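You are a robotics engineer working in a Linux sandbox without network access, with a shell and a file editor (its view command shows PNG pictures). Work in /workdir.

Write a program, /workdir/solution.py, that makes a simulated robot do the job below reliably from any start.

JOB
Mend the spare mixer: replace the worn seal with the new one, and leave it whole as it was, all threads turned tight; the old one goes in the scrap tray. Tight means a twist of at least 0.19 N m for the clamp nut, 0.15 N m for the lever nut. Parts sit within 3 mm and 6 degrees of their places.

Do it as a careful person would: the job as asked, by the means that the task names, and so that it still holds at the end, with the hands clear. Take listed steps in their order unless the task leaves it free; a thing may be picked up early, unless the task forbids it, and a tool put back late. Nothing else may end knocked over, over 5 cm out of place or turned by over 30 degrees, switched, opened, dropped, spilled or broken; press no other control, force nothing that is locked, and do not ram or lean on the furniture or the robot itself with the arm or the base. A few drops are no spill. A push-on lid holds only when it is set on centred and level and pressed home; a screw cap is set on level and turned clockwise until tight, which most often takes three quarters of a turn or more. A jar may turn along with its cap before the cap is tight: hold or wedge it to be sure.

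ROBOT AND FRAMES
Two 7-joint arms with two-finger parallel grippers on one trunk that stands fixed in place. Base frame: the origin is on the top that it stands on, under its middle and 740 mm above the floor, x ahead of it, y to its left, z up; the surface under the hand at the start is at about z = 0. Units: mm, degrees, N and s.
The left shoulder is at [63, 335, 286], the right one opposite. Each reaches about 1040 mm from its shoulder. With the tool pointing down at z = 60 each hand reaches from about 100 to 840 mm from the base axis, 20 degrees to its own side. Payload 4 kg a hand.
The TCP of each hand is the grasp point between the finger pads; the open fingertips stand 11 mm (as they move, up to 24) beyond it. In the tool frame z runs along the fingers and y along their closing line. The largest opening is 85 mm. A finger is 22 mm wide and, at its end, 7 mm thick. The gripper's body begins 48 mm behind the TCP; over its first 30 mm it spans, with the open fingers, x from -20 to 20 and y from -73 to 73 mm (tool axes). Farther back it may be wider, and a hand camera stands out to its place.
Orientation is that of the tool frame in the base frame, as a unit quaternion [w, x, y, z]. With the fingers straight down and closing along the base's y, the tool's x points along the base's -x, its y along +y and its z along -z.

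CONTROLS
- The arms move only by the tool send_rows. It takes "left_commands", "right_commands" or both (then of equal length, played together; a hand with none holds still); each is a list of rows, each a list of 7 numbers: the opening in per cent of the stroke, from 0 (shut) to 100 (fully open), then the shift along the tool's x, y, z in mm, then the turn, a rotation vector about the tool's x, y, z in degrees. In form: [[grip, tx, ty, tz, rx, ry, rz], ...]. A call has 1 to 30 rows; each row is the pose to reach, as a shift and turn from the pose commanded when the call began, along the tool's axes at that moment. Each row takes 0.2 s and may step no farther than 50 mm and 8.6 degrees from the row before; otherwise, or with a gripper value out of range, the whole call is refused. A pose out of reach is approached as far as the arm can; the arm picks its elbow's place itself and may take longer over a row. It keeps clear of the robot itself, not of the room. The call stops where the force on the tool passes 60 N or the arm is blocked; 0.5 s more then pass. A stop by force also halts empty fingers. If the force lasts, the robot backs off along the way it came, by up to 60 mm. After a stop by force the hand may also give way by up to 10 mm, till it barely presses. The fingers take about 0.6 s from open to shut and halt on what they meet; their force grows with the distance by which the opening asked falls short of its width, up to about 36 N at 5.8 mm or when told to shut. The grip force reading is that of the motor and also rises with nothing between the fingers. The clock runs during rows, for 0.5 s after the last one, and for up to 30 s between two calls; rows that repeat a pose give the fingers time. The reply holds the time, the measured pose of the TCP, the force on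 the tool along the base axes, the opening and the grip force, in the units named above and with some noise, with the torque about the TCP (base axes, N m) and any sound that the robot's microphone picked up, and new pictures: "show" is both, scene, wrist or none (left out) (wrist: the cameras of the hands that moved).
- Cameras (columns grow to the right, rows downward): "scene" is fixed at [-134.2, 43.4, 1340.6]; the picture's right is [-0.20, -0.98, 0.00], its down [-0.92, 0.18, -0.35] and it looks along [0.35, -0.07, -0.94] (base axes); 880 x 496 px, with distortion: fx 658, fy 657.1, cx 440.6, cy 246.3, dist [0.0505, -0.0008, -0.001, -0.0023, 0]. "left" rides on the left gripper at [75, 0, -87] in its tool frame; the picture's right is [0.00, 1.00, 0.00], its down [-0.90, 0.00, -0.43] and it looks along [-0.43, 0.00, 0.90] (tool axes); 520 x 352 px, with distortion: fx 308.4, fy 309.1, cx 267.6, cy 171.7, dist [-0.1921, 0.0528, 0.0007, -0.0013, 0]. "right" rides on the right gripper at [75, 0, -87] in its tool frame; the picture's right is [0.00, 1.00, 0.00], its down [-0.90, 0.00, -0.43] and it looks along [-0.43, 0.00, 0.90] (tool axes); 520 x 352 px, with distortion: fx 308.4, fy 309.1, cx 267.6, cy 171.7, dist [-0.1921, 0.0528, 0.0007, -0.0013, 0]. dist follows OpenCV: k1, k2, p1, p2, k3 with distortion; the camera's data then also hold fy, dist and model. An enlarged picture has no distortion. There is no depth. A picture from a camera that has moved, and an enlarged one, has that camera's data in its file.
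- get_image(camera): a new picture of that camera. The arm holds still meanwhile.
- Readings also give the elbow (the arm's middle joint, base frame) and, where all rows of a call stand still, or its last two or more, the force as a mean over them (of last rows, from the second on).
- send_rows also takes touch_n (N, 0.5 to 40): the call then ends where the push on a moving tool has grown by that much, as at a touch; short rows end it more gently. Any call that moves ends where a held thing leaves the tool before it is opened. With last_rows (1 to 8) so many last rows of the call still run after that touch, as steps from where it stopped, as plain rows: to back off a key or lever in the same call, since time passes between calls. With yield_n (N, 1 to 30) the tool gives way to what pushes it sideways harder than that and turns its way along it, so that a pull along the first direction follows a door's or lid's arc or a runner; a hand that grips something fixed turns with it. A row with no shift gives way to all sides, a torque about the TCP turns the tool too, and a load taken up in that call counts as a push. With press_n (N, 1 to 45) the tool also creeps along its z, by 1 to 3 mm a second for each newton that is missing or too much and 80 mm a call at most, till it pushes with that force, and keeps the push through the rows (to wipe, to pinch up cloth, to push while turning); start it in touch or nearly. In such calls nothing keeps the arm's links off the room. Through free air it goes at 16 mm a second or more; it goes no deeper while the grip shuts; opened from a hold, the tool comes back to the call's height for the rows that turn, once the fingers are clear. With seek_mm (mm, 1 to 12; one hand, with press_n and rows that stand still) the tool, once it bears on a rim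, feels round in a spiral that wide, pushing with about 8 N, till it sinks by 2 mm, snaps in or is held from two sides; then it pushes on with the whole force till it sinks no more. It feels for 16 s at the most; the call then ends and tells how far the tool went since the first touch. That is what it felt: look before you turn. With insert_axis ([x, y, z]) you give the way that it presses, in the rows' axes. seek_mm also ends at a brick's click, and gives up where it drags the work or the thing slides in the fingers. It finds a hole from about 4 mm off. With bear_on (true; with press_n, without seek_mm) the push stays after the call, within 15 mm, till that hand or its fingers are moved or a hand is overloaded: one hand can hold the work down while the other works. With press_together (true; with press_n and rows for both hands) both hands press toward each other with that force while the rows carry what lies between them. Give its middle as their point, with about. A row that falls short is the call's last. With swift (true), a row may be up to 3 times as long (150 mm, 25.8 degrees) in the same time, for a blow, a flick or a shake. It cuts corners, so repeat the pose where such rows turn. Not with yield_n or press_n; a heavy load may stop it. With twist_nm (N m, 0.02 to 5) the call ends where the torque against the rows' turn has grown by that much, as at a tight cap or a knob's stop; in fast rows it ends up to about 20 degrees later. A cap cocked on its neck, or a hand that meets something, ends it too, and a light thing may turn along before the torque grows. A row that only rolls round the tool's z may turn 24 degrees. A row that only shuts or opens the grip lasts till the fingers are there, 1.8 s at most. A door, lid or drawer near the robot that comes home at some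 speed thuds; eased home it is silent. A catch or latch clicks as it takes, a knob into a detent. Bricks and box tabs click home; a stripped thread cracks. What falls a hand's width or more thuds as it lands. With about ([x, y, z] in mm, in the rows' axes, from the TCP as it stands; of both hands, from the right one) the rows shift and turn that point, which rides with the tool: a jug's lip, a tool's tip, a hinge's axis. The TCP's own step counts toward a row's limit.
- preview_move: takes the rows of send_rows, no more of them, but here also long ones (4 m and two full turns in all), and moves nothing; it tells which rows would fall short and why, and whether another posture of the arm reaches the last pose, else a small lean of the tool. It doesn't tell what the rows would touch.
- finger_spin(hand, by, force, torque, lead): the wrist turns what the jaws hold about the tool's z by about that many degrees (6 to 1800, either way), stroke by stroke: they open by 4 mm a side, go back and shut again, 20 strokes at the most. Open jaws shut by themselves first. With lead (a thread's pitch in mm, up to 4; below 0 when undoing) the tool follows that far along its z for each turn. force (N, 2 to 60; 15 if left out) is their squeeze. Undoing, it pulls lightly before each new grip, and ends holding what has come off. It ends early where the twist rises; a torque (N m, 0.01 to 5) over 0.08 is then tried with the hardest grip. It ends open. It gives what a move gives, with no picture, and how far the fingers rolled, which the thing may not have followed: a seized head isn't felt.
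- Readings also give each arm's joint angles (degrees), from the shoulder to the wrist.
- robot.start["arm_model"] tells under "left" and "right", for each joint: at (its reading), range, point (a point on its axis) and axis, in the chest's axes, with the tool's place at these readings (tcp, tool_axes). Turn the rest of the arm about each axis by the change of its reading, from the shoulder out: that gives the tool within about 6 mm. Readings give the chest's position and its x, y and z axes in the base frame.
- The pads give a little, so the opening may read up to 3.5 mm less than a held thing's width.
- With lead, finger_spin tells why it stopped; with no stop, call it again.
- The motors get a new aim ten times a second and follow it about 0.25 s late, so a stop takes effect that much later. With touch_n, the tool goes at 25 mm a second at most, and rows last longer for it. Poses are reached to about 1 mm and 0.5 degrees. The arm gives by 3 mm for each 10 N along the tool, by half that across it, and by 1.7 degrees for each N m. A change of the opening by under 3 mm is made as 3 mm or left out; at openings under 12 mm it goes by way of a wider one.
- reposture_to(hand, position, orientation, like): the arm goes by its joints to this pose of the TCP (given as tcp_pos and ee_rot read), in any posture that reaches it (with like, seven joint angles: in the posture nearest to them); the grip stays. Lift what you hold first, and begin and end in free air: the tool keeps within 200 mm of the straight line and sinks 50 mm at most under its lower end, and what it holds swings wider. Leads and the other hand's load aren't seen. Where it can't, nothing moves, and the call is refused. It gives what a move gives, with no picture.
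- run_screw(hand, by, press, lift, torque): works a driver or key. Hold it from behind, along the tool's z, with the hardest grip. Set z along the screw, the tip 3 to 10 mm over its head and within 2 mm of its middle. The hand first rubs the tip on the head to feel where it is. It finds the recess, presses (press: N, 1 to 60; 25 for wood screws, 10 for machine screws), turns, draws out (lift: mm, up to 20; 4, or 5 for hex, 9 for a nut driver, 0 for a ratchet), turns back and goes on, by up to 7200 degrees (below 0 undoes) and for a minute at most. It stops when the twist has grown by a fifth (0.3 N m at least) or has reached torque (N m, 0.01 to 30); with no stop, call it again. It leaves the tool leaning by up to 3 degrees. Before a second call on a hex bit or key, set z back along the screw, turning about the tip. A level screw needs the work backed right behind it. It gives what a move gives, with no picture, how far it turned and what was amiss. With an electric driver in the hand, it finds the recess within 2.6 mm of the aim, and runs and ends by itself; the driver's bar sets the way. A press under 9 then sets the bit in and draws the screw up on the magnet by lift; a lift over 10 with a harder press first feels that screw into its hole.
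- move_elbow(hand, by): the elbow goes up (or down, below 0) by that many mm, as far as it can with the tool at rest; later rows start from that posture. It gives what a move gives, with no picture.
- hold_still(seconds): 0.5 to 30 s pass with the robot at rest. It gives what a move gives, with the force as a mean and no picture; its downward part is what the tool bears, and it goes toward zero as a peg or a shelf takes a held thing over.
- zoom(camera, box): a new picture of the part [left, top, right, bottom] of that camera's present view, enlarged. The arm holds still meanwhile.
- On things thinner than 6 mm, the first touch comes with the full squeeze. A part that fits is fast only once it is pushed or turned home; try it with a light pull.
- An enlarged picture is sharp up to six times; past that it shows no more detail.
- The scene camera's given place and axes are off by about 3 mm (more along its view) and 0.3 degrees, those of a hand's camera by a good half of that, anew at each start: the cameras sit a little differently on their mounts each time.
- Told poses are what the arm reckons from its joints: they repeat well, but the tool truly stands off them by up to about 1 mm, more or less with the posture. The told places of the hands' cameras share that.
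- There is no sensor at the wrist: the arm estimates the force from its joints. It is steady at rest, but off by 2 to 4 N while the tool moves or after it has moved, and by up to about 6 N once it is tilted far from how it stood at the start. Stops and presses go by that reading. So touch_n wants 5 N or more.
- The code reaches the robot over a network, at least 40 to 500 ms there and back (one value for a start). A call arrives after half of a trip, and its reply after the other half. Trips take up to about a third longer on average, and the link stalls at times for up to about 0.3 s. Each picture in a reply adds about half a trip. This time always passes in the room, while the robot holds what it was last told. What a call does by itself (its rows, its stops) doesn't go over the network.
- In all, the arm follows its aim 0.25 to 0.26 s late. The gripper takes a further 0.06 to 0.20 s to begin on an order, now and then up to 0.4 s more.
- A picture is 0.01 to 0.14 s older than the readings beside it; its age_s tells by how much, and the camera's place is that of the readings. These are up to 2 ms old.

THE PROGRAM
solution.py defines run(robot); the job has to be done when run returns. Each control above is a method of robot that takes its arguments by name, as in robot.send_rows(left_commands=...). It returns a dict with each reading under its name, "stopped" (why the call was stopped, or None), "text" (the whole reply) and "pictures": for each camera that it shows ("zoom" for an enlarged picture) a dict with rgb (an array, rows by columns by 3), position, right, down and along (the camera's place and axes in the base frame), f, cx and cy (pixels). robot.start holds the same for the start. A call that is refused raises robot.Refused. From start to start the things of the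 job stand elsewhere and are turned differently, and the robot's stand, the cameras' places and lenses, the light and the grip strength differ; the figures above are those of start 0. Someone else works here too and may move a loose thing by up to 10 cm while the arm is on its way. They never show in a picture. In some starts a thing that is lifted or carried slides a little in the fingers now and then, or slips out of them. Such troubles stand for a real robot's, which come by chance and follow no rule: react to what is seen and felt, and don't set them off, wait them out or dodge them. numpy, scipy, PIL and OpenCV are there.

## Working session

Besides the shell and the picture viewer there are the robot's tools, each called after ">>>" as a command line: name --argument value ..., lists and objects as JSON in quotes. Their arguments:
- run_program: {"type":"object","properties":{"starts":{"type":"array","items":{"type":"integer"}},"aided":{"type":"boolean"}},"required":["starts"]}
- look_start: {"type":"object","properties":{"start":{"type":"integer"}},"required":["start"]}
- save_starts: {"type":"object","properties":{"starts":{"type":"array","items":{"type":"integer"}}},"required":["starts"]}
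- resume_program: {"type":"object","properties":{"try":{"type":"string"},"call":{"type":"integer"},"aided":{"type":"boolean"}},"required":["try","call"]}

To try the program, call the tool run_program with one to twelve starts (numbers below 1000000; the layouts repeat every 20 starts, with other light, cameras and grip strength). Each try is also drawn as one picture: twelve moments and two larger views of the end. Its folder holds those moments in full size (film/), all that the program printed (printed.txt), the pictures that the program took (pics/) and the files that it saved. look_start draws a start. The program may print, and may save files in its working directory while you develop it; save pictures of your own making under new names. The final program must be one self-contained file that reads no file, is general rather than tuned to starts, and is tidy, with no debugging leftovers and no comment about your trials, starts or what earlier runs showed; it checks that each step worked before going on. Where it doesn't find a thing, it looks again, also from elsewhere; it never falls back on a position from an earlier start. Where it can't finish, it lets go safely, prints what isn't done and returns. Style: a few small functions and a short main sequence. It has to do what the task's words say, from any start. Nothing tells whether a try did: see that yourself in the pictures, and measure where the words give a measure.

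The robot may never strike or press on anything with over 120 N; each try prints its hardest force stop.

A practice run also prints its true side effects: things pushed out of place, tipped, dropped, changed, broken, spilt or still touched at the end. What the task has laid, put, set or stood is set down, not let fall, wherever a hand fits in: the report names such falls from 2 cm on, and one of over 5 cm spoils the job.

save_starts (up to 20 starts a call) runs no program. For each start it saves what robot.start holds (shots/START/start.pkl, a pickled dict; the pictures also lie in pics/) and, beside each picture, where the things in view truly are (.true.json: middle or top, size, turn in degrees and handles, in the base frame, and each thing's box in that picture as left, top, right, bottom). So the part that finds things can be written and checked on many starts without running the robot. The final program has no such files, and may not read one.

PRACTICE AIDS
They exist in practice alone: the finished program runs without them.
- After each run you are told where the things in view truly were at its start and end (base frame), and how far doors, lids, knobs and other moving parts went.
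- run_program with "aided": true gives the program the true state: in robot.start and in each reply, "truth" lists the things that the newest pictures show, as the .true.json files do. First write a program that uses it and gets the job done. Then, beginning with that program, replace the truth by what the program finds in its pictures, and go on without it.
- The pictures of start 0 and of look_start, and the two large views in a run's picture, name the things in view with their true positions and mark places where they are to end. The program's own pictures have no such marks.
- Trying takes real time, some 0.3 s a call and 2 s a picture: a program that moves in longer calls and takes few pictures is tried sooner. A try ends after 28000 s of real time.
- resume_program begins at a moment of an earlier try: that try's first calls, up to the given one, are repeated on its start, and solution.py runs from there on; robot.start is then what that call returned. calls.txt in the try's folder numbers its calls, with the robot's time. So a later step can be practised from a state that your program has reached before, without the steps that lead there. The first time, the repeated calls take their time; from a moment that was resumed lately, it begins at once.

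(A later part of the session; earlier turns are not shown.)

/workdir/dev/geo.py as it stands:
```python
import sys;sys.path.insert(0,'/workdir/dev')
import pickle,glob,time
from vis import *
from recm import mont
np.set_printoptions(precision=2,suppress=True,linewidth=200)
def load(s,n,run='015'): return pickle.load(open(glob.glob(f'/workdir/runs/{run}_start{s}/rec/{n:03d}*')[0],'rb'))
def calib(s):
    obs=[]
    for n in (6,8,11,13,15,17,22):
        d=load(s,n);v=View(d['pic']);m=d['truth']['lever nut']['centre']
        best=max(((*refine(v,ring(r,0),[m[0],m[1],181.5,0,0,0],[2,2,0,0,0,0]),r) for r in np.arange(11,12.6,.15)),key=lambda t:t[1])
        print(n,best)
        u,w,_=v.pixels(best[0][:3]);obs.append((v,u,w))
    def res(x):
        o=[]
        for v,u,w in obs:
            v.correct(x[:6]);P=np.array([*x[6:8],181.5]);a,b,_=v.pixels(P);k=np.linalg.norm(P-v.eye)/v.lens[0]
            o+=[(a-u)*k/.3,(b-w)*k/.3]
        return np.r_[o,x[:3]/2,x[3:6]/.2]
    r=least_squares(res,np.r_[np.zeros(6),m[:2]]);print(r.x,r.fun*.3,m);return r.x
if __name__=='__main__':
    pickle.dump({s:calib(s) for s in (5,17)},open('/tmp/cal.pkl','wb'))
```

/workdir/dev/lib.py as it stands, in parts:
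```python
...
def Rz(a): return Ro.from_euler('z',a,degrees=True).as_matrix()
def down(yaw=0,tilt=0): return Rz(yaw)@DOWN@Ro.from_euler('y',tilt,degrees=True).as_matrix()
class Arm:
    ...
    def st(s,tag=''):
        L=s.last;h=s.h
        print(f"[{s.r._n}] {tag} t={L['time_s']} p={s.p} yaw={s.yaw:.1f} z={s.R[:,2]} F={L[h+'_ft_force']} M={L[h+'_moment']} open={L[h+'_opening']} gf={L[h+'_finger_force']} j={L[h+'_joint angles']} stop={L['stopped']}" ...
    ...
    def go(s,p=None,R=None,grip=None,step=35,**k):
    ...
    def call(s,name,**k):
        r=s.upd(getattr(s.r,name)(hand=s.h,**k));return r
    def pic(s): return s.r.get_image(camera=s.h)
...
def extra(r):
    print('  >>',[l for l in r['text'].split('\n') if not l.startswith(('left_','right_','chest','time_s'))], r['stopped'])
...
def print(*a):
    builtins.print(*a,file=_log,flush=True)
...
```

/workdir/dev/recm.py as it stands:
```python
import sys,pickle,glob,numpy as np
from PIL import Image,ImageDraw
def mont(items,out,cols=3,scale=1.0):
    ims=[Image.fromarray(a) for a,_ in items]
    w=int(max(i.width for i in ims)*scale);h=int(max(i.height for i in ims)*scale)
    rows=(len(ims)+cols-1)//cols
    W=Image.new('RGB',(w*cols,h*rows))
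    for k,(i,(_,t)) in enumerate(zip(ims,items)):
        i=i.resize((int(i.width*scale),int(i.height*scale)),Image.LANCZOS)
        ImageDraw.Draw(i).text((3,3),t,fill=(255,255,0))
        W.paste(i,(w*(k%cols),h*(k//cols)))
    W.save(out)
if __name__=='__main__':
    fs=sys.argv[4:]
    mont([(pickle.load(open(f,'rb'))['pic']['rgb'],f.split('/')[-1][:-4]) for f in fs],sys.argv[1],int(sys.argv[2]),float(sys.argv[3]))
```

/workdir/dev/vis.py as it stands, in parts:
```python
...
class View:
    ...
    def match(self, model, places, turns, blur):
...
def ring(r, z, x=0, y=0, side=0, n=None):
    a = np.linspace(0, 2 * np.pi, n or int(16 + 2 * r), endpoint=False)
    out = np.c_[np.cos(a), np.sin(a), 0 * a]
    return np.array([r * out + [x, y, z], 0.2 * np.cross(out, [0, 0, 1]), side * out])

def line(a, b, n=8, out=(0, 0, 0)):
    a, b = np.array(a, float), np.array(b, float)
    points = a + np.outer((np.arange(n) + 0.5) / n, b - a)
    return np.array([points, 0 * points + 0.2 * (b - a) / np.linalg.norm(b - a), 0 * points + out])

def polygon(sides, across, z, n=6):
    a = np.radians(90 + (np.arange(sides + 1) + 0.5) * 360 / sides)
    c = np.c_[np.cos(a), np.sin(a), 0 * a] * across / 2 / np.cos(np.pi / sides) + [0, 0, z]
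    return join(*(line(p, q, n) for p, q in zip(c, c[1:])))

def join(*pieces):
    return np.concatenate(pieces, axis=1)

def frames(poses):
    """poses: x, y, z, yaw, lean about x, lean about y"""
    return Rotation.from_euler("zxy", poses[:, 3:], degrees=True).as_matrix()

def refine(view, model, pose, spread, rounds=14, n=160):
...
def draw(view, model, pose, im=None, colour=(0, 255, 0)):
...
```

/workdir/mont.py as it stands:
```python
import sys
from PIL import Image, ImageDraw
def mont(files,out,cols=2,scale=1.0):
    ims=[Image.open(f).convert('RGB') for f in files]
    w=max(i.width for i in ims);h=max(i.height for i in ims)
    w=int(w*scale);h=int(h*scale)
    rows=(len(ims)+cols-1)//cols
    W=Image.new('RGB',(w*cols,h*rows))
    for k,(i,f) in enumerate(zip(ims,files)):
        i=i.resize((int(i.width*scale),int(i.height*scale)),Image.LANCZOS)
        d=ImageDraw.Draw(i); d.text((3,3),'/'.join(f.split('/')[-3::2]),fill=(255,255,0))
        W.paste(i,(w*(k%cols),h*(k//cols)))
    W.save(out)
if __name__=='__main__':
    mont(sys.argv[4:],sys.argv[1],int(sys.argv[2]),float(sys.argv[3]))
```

View /tmp/a.png

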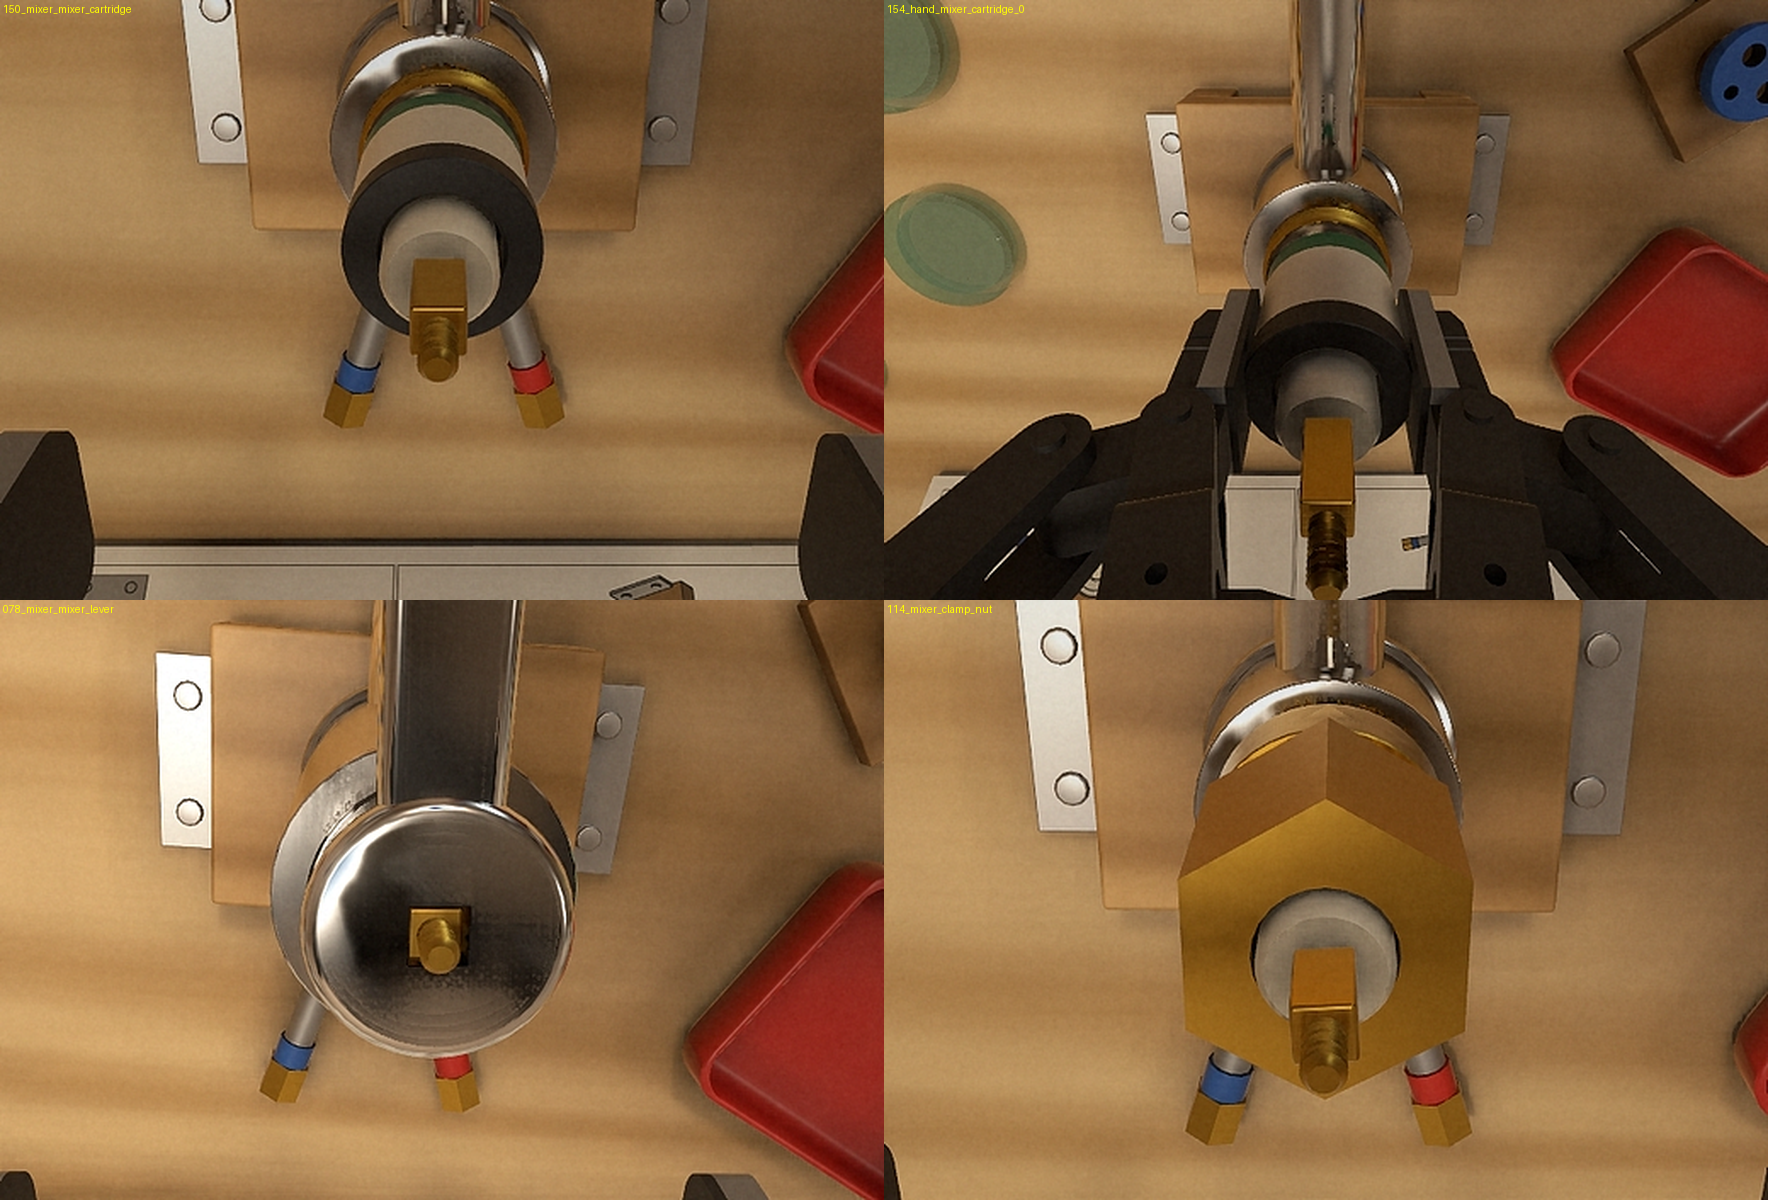

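```bash
cd /workdir && cat > /tmp/r.py <<'EOF'
import sys;sys.path.insert(0,'/workdir/dev')
from geo import *
for n in (150,):
    d=load(5,n)
    for k,t in d['truth'].items():
        if not any(w in k for w in ('jar','glass','leaflet')): print(k,{a:b for a,b in t.items() if a not in('box','name')})
EOF
python3 /tmp/r.py; ls runs/00[4-9]*/pics runs/01[0-4]*/pics | grep -c png; for f in runs/004_start3 runs/005_start0 runs/006_start0 runs/007_start0 runs/008_start0 runs/009_start0 runs/010_start0; do echo $f $(ls $f/pics | grep png); done
```

```text
new seal {'centre': [329.0, 37.0, 22.0], 'size': [35.0, 35.0, 7.0], 'yaw': -53.0, 'tilt': 0, 'foot_top_z': [18.0, 25.0]}
mixer lever {'centre': [477.0, 249.0, 11.0], 'size': [42.0, 109.0, 30.0], 'yaw': -91.0, 'tilt': 19, 'foot_top_z': [-21.0, 43.0]}
chrome cover {'centre': [422.0, 272.0, 40.0], 'size': [55.0, 55.0, 70.0], 'yaw': -95.0, 'tilt': 14, 'foot_top_z': [-2.0, 83.0]}
lever nut {'centre': [513.0, 326.0, 8.0], 'size': [25.0, 25.0, 15.0], 'yaw': -80.0, 'tilt': 0, 'foot_top_z': [0.0, 15.0]}
seal stand {'centre': [329.0, 37.0, 9.0], 'size': [56.0, 56.0, 18.0], 'yaw': 127.0, 'tilt': 0, 'foot_top_z': [0.0, 18.0]}
scrap tray {'centre': [466.0, 68.0, 13.0], 'size': [130.0, 95.0, 26.0], 'yaw': -120.0, 'tilt': 0, 'foot_top_z': [0.0, 26.0]}
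mixer cartridge {'centre': [378.0, -120.0, 135.0], 'size': [35.0, 35.0, 83.0], 'yaw': -90.0, 'tilt': 0, 'foot_top_z': [93.0, 176.0]}
thrust ring {'centre': [378.0, -120.0, 133.0], 'size': [35.0, 35.0, 8.0], 'yaw': -90.0, 'tilt': 0, 'foot_top_z': [129.0, 137.0]}
clamp nut {'centre': [350.0, 250.0, 32.0], 'size': [44.0, 50.0, 64.0], 'yaw': 150.0, 'tilt': 0, 'foot_top_z': [0.0, 64.0]}
worn seal {'centre': [378.0, -120.0, 90.0], 'size': [35.0, 35.0, 7.0], 'yaw': -90.0, 'tilt': 0, 'foot_top_z': [86.0, 93.0]}
133
runs/004_start3 000_left.png 000_right.png 000_scene.png 001_zoom.png 002_zoom.png 003_zoom.png 004_zoom.png
runs/005_start0 000_left.png 000_right.png 000_scene.png 005_left.png 006_left.png 007_zoom.png 009_left.png 011_left.png 014_left.png
runs/006_start0 016_right.png 017_zoom.png 020_right.png 021_zoom.png 024_right.png 025_zoom.png 027_right.png 028_zoom.png 029_left.png
runs/007_start0 048_left.png 049_zoom.png 057_right.png 058_zoom.png 059_left.png 061_right.png 062_zoom.png 071_left.png 078_left.png 079_zoom.png 087_right.png 088_zoom.png 089_left.png 091_right.png 092_zoom.png 107_left.png 108_zoom.png
runs/008_start0 110_zoom.png 161_right.png 162_zoom.png 169_right.png 170_zoom.png 178_right.png 179_zoom.png 187_right.png 188_zoom.png 195_right.png 196_zoom.png
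runs/009_start0 198_zoom.png 200_right.png 201_zoom.png 214_left.png 215_zoom.png 218_left.png 219_right.png 220_zoom.png 222_right.png 223_zoom.png 227_right.png 228_zoom.png 237_left.png 240_left.png 241_zoom.png 245_left.png 246_zoom.png 247_right.png 248_zoom.png 250_right.png 251_zoom.png 260_left.png 263_left.png 264_zoom.png
runs/010_start0 266_zoom.png 272_left.png 273_zoom.png 283_left.png 284_zoom.png 288_left.png 289_zoom.png 299_left.png 300_zoom.png 304_left.png 305_zoom.png 309_left.png 310_zoom.png 319_left.png 320_zoom.png 323_right.png 324_zoom.png
```

```bash
cd /workdir && cat > /tmp/r.py <<'EOF'
import sys;sys.path.insert(0,'/workdir/dev')
from geo import *
for s,n in ((5,92),(5,96),(17,91),(17,109)):
    print(load(s,n)['truth']['mixer lever'])
EOF
python3 /tmp/r.py; python3 mont.py /tmp/a.png 3 1 runs/006_start0/pics/0{17,21}_zoom.png runs/007_start0/pics/0{58,62,88}_zoom.png runs/008_start0/pics/1{62,70,79}_zoom.png runs/009_start0/pics/201_zoom.png
```

```text
{'name': 'mixer lever', 'centre': [475.0, 251.0, 15.0], 'size': [42.0, 109.0, 30.0], 'yaw': -91.0, 'tilt': 0, 'foot_top_z': [0.0, 30.0]}
{'name': 'mixer lever', 'centre': [475.0, 251.0, 15.0], 'size': [42.0, 109.0, 30.0], 'yaw': -91.0, 'tilt': 0, 'foot_top_z': [0.0, 30.0]}
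{'name': 'mixer lever', 'centre': [489.0, 349.0, 15.0], 'size': [42.0, 109.0, 30.0], 'yaw': -90.0, 'tilt': 0, 'foot_top_z': [0.0, 30.0]}
{'name': 'mixer lever', 'centre': [489.0, 349.0, 15.0], 'size': [42.0, 109.0, 30.0], 'yaw': -90.0, 'tilt': 0, 'foot_top_z': [0.0, 30.0]}
```

View /tmp/a.png

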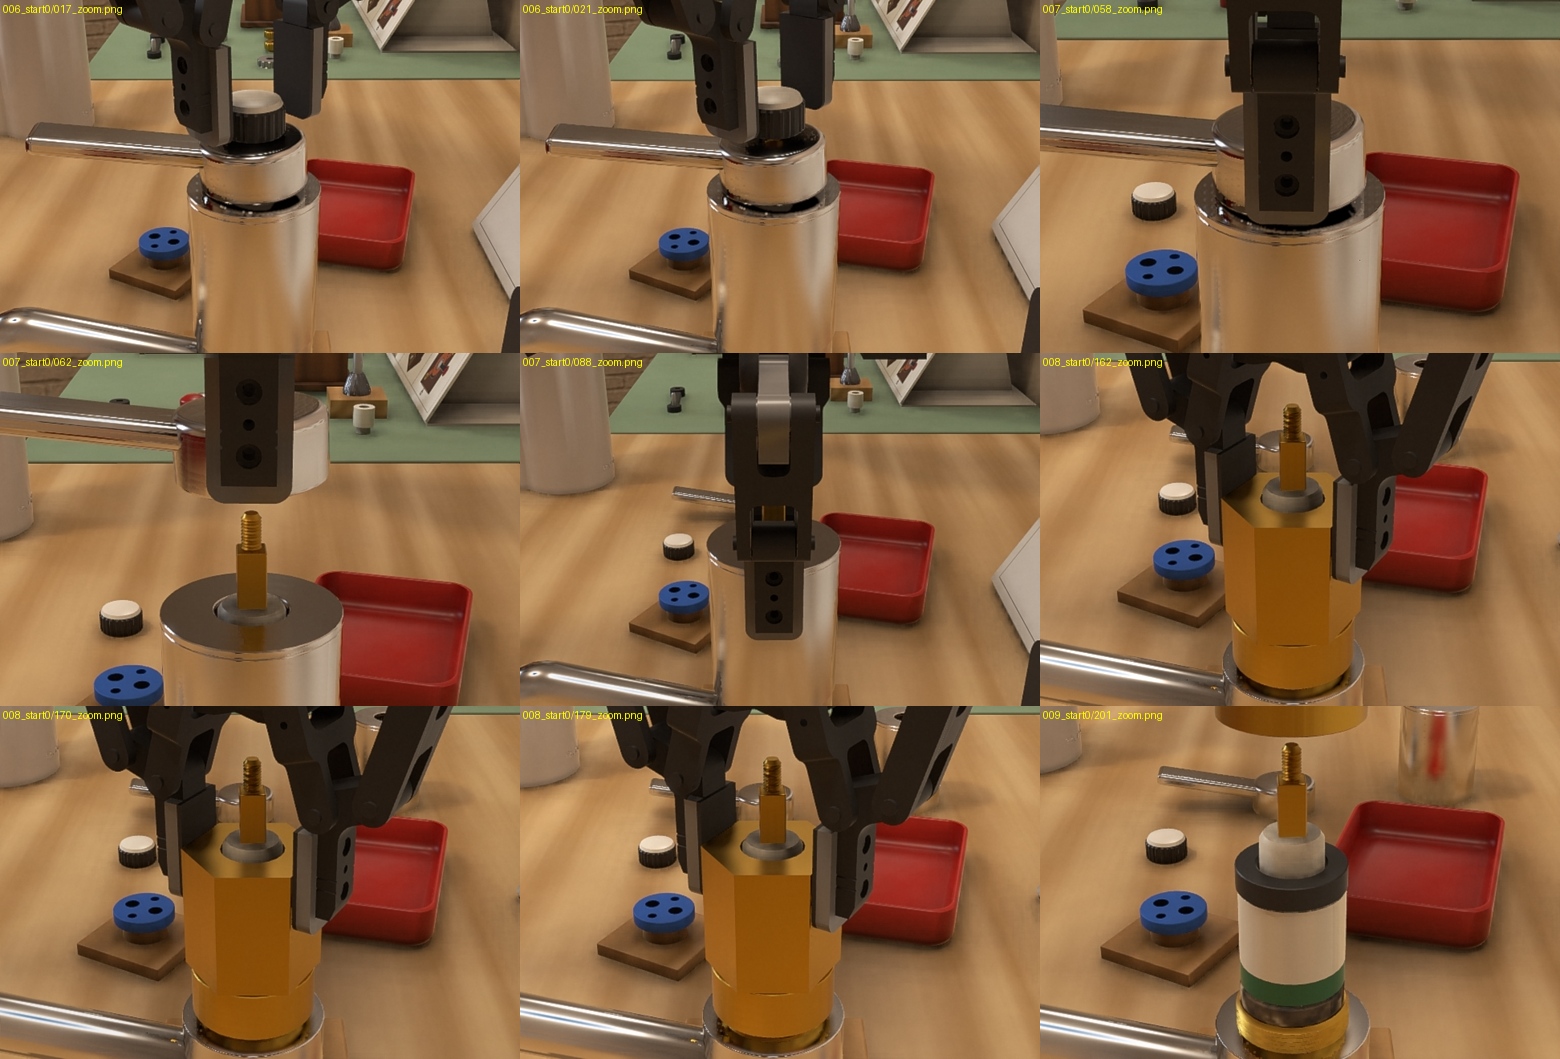

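```bash
cd /workdir && cat > dev/geo2.py <<'EOF'
import sys;sys.path.insert(0,'/workdir/dev')
from geo import *
C=pickle.load(open('/tmp/cal.pkl','rb'))
def edges4(a,z0,z1):
    return join(*(line((sx*a,sy*a,z0),(sx*a,sy*a,z1),8,(sx,sy,0)) for sx in(1,-1) for sy in(1,-1)))
M={
'lever nut':(lambda r,z,r2,z2,rf,zf:join(ring(r,z,n=80),ring(r2,z2,side=1),ring(rf,zf,side=1)),[11.8,14,10.8,15,12.5,.5],[0,2,3,4,5],[(5,63),(5,65),(5,69),(5,308),(5,312),(5,314),(17,63),(17,65),(17,68),(5,11),(5,13),(17,15)]),
'mixer lever':(lambda r,z,a,za,rf,zf,w,z0,z1:join(ring(r,z,side=-1,n=100),polygon(4,a,za,10),ring(rf,zf,side=1),line((24,w,z0),(80,w,z1),20),line((24,-w,z0),(80,-w,z1),20)),[20.5,19,10,20,21,0,11,16,26],[0,1,2,4,5,6,7,8],[(5,78),(5,84),(5,87),(5,92),(5,287),(5,289),(5,293),(17,77),(17,83),(17,86),(17,91)]),
'chrome cover':(lambda r,z,h,zh,rf,zf,rg,zg:join(ring(r,z),ring(h,zh),ring(rf,zf,side=1),ring(rg,zg,side=1)),[27.3,70,11.5,70,27.5,0,27.5,67],[0,2,3,5,7],[(5,96),(5,100),(5,102),(5,105),(17,95),(17,99),(17,101),(17,104)]),
'clamp nut':(lambda a,z,h,zh,zi,rf,zf:join(polygon(6,a,z,10),ring(h,zh),ring(h,zi,side=-1),ring(rf,zf,side=1)),[44,63.5,11,63.5,60.5,22,0],[0,2,3,4,5,6],[(5,114),(5,135),(5,137),(5,141),(5,229),(5,233),(17,113),(17,134),(17,136)]),
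'mixer cartridge':(lambda r,z,zb,zg,zf,rn,zn,a,za,ri:join(ring(r,z),ring(r,zb,side=1),ring(17.5,zg,side=1),ring(17.5,zf,side=1),ring(rn,zn),polygon(4,a,za),edges4(a/2,55,71),ring(ri,z,side=1)),[17.5,44,36,8,0,8,54,9,72,10.5],[1,2,3,4,5,6,7,8,9],[(5,150),(5,154),(5,156),(5,159),(17,149)]),
'new seal':(lambda r,z,zf,rb,xb,rs,ys:join(ring(r,z),ring(r,zf,side=1),ring(rb,z,xb),ring(rb,z,-xb),ring(rs,z,0,ys),ring(rs,z,0,-ys)),[17.5,7,0,4,8,2.7,11],[2,3,4,5,6],[(5,191),(5,195),(5,197),(5,199),(5,205),(17,190),(17,194),(17,196)]),
}
def start(d,name):
    t=d['truth'][name];c=np.array(t['centre'],float);yaw=t['yaw']+270
    if name=='mixer lever': c[:2]-=33.5*np.array([np.cos(np.radians(yaw)),np.sin(np.radians(yaw))])
    return np.array([c[0]+1,c[1],c[2]-t['size'][2]/2,yaw,0,0])
it=[]
for name in (sys.argv[1:] or M):
    f,p,free,pics=M[name];p=np.array(p,float)
    D=[load(*k) for k in pics];V=[View(d['pic'],C[k[0]][:6]) for d,k in zip(D,pics)]
    P=[start(d,name) for d in D]
    ya=0 if name in('lever nut','chrome cover') else 2
    for rep in range(3):
        S=[]
        for i,v in enumerate(V):
            le=2*('hand' in D[i]['tag'])
            P[i],s=refine(v,f(*p),P[i],np.array([2,2,2,ya,le,le])/(1+rep));S.append(s)
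        for j in free:
            best=[]
            for dd in np.arange(-2,2.01,.1):
                q=p.copy();q[j]+=dd;m=f(*q)
                best.append((np.mean([v.match(m,a[None,:3],frames(a[None]),.15)[0] for v,a in zip(V,P)]),dd))
            p[j]+=max(best)[1]
    print(name,p,np.array(S))
    for i,v in enumerate(V):
        print('   ',pics[i],D[i]['tag'],P[i]-start(D[i],name),D[i]['truth'][name]['tilt'])
        if i in(1,3) or (name=='mixer lever' and i in (4,5)): it.append((draw(v,f(*p),P[i]),str(pics[i])))
mont(it,'/tmp/a.png',4,.85)
EOF
time python3 dev/geo2.py
```

```text
lever nut [11.8 14.  12.2 14.9 11.7  0.7] [0.85 0.84 0.86 0.89 0.51 0.   0.87 0.85 0.82 0.79 0.85 0.87]
    (5, 63) hand lever nut 0 [ 0.06  0.36  1.08  0.   -2.18  0.79] 1
    (5, 65) hand lever nut 1 [ 0.02  1.03  1.26  0.   -1.95  0.38] 1
    (5, 69) hand lever nut 2 [ 1.37  1.86  1.25 -0.    2.41 -2.28] 1
    (5, 308) near lever nut [0.66 0.88 1.49 0.   0.   0.  ] 0
    (5, 312) hand lever nut 3 [-0.02  0.19  1.96  0.   -2.19 -2.44] 0
    (5, 314) hand lever nut 4 [-3.98  0.53 -4.07  0.    1.74  1.33] 0
    (17, 63) hand lever nut 0 [ 0.14  0.6   0.04  0.   -1.81  1.28] 1
    (17, 65) hand lever nut 1 [-0.14  0.28 -0.54 -0.   -2.13  1.78] 1
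    (17, 68) hand lever nut 2 [-0.38  0.48  0.13 -0.    0.63 -2.46] 1
    (5, 11) cal 0 [0.11 0.17 1.54 0.   0.   0.  ] 0
    (5, 13) cal 80 [ 0.   -0.01  1.43  0.    0.    0.  ] 0
    (17, 15) cal 160 [0.21 0.62 0.85 0.   0.   0.  ] 0
mixer lever [20.5 19.   9.4 20.  21.   0.8  9.6 16.9 25.2] [0.61 0.58 0.59 0.69 0.7  0.69 0.65 0.54 0.64 0.65 0.72]
    (5, 78) mixer mixer lever [1.82 0.64 3.27 0.31 0.   0.  ] 3
    (5, 84) hand mixer lever 1 [-0.12  0.46  5.68 -0.6   1.51 -2.39] 3
    (5, 87) hand mixer lever 2 [-0.48  0.8   5.31  0.53  0.94 -2.02] 3
    (5, 92) parked mixer lever [-0.28  0.53  3.89  0.27  0.    0.  ] 0
    (5, 287) far mixer lever [ 2.36  0.92  0.84 -0.01  0.    0.  ] 0
    (5, 289) near mixer lever [-0.16  0.43  3.88  0.06  0.    0.  ] 0
    (5, 293) hand mixer lever 3 [-1.04  0.98  3.79 -0.6   0.58  0.74] 0
    (17, 77) mixer mixer lever [0.25 0.24 6.3  3.06 0.   0.  ] 3
    (17, 83) hand mixer lever 1 [-0.46 -0.37  4.34 -0.3  -0.33 -1.86] 3
    (17, 86) hand mixer lever 2 [-0.89  0.08  5.04 -0.5  -0.95 -3.34] 3
    (17, 91) parked mixer lever [ 0.15  0.05  0.73 -0.66  0.    0.  ] 0
chrome cover [27.3 70.  11.7 70.2 27.5  0.  27.5 66.9] [0.6  0.64 0.8  0.69 0.62 0.63 0.78 0.72]
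    (5, 96) mixer chrome cover [1.09 0.44 1.4  0.   0.   0.  ] 0
    (5, 100) hand chrome cover 0 [ 2.73  0.4  -0.13 -0.    0.15 -0.78] 0
    (5, 102) hand chrome cover 1 [ 1.65  0.14  0.79  0.    0.52 -0.49] 0
    (5, 105) hand chrome cover 2 [ 3.77  1.48  0.33 -0.    1.07 -2.46] 2
    (17, 95) mixer chrome cover [ 2.2   0.26 -0.63  0.    0.    0.  ] 0
    (17, 99) hand chrome cover 0 [ 2.82 -0.14 -1.2   0.   -0.47 -0.27] 0
    (17, 101) hand chrome cover 1 [ 2.42 -0.21 -0.4  -0.   -0.38  0.04] 0
    (17, 104) hand chrome cover 2 [ 1.23  0.26 -0.52  0.   -0.17 -0.02] 0
clamp nut [43.9 63.5 11.4 63.4 59.6 22.3  0.3] [0.61 0.66 0.86 0.88 0.72 0.87 0.63 0.72 0.89]
    (5, 114) mixer clamp nut [ 4.39  0.34 -5.22 -0.37  0.    0.  ] 0
    (5, 135) hand clamp nut 0 [ 0.4  -1.02 -0.83 -0.78  0.98 -1.48] 0
    (5, 137) hand clamp nut 1 [-0.22 -0.67 -0.6  -0.41  0.75 -0.65] 0
    (5, 141) hand clamp nut 2 [ 1.69  0.99 -0.88 -0.09  0.13  2.16] 1
    (5, 229) near clamp nut [ 4.01  0.49 -3.97 -0.05  0.    0.  ] 0
    (5, 233) hand clamp nut 3 [ 1.91  0.37 -1.22 -0.34  0.17  1.07] 0
    (17, 113) mixer clamp nut [ 4.61  0.27 -6.46  0.1   0.    0.  ] 0
    (17, 134) hand clamp nut 0 [-1.   -1.28 -2.22 -0.05  1.4  -0.78] 0
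    (17, 136) hand clamp nut 1 [-1.12 -1.09 -2.21  0.48  0.94  0.02] 0
mixer cartridge [17.5 44.  35.9  8.3  0.2  9.3 54.3  8.6 72.2 11.5] [0.63 0.59 0.6  0.67 0.7 ]
    (5, 150) mixer mixer cartridge [-0.4   0.33  4.55  2.86  0.    0.  ] 0
    (5, 154) hand mixer cartridge 0 [ 2.22 -0.73  0.55  1.75 -0.15 -1.62] 0
    (5, 156) hand mixer cartridge 1 [ 2.   -0.28  0.57 -2.7   0.33 -1.84] 0
    (5, 159) hand mixer cartridge 2 [ 1.92 -0.5  -0.47  1.33 -1.11  0.44] 1
    (17, 149) mixer mixer cartridge [1.47 0.64 1.81 0.05 0.   0.  ] 0
new seal [17.5  7.   0.   4.1  8.1  2.6 11. ] [0.91 0.82 0.81 0.85 0.86 0.95 0.82 0.84]
    (5, 191) near new seal [ 2.25 -0.27 -1.23  0.08  0.    0.  ] 0
    (5, 195) hand new seal 3 [ 4.57  0.69 -3.17 -0.54  1.92 -1.39] 3
    (5, 197) hand new seal 4 [ 4.06 -0.13 -2.86 -0.05  1.47 -1.55] 2
    (5, 199) hand new seal 5 [ 3.57 -2.23 -3.02 -0.51 -0.53 -2.22] 2
    (5, 205) fitted new seal [ 2.05 -0.26 -0.99  0.33  0.    0.  ] 0
    (17, 190) near new seal [-2.58  0.01 -2.23 -0.58  0.    0.  ] 0
    (17, 194) hand new seal 3 [-4.41  0.25 -3.64 -0.06 -4.56  1.26] 4
    (17, 196) hand new seal 4 [-4.06 -0.32 -3.87  0.05 -4.76  1.86] 4
real	0m31.883s
user	0m31.413s
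sys	0m0.680s
```

View /tmp/a.png

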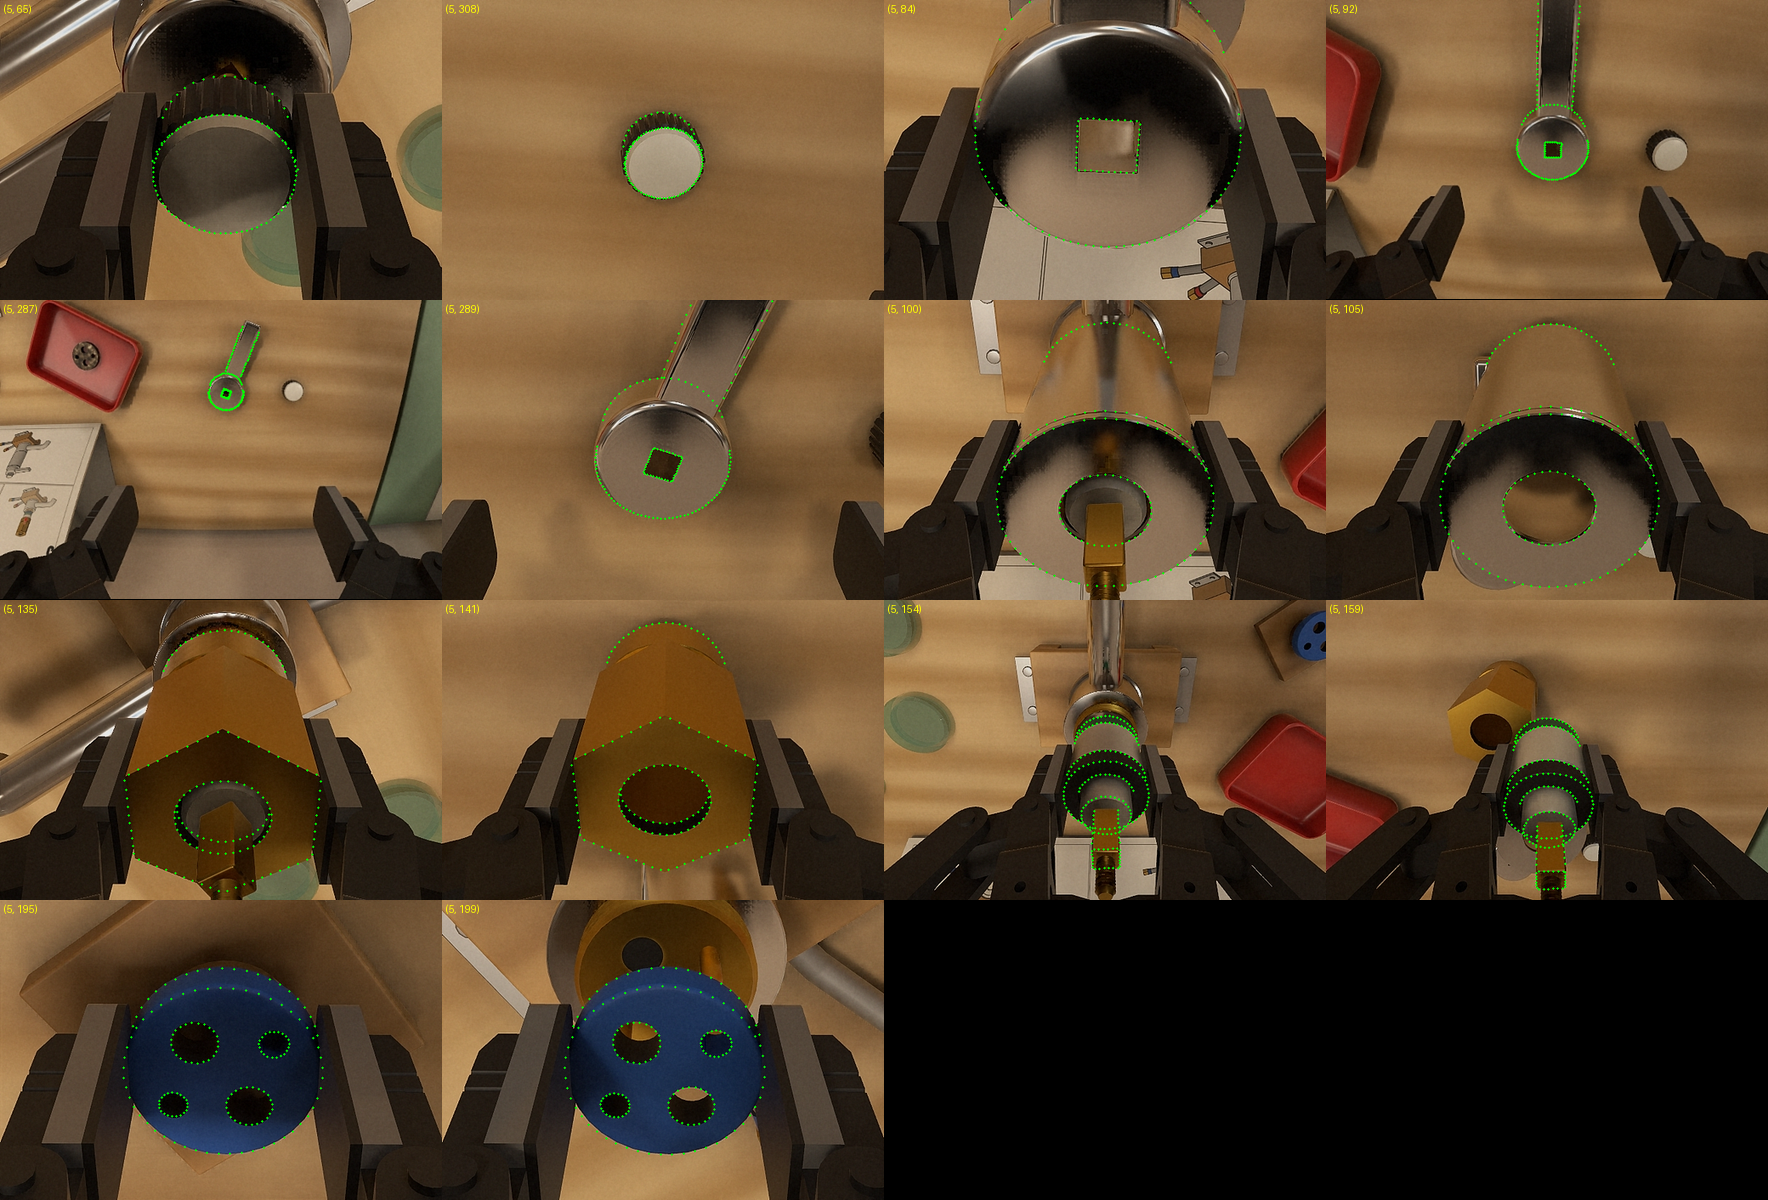

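```bash
cd /workdir && cat > solution.py <<'EOF'
import sys;sys.path.insert(0,'/workdir/dev')
from lib import *
def quat(h):
    q=Ro.from_matrix(Rz(h)@np.diag([1.,-1,-1])).as_quat();return [float(q[3]),*map(float,q[:3])]
def rep(A,p,h):
    s=1 if A.h=='left' else -1
    az=np.degrees(np.arctan2(p[1]-335*s,p[0]-63))
    t=A.last['time_s']
    r=A.call('reposture_to',position=list(map(float,p)),orientation=quat(h),like=[float(v) for v in(-s*az,30,0,90,0,60,s*(az-h))]);extra(r);A.st(f'rep {t}')
def run(robot):
    A=Arm(robot,'left');B=Arm(robot,'right')
    rep(B,[300,-620,380],-50)
    rep(A,[300,-130,350],-70)
    A.pic()
    A.go([300,100,350],down(180-45));A.st();A.pic()
    A.go([180,22,180],down(180-20));A.st();A.pic()
    for P in ([117,22,42],[100,0,42],[60,80,24],[146,138,42],[200,120,42]):
      for h in (-135,-90,-45,0,45):
        R=Rz(h)@np.diag([1.,-1,-1]);w=Ro.from_matrix(A.R.T@R).as_rotvec(degrees=True)
        rows=[[60,*map(float,A.R.T@(np.array([P[0],P[1],z])-A.p)),*map(float,w)] for z in (180,P[2])]
        r=robot.preview_move(left_commands=rows)
        print(P,h,{k:v for k,v in r.items() if not k.startswith(('left_','right_','chest'))})
    A.go([300,100,350],down(180-45));rep(A,[400,450,380],15)
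    rep(B,[300,0,330],55);B.pic();B.go([200,100,150],down(180+60));B.st();B.pic()
    robot.get_image(camera='scene')
EOF
```

```text
(no output)
```

>>> run_program --starts '[17]' --aided true

```text
start 17: the program ran to its end; ended at 35 s after 39 calls; force stops 0; side effects: none; picture: runs/016_start17/film.png
truly, at the start (base frame, mm): new seal middle [117.0, 22.0, 22.0], turned -115.0 degrees; mixer lever middle [246.0, -20.0, 162.0], turned -90.0 degrees; chrome cover middle [279.0, -20.0, 111.0], turned -90.0 degrees; lever nut middle [279.0, -20.0, 174.0], turned -90.0 degrees; scrap tray top [349.0, 108.0, 4.0], turned -122.0 degrees; spare mixer leaflet middle [546.0, -20.0, 133.0], turned -90.0 degrees; glass lid middle [309.0, -190.0, 7.0], turned -90.0 degrees; yellow plum jar middle [289.0, -280.0, 35.0], turned -90.0 degrees; glass lid middle [219.0, -195.0, 7.0], turned -90.0 degrees; glass lid middle [379.0, -280.0, 7.0], turned -90.0 degrees; scrap tray middle [349.0, 108.0, 13.0], turned -122.0 degrees; cherry jar middle [199.0, -285.0, 35.0], turned -90.0 degrees
truly, at the end (base frame, mm): new seal middle [117.0, 22.0, 22.0], turned -115.0 degrees; mixer lever middle [246.0, -20.0, 162.0], turned -90.0 degrees; chrome cover middle [279.0, -20.0, 111.0], turned -90.0 degrees; lever nut middle [279.0, -20.0, 174.0], turned -90.0 degrees; scrap tray top [349.0, 108.0, 4.0], turned -122.0 degrees; seal stand middle [117.0, 22.0, 9.0], turned 65.0 degrees; scrap tray middle [349.0, 108.0, 13.0], turned -122.0 degrees; glass lid middle [219.0, -195.0, 7.0], turned -90.0 degrees; spare mixer leaflet middle [546.0, -20.0, 133.0], turned -90.0 degrees; cherry jar middle [199.0, -285.0, 35.0], turned -90.0 degrees
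```

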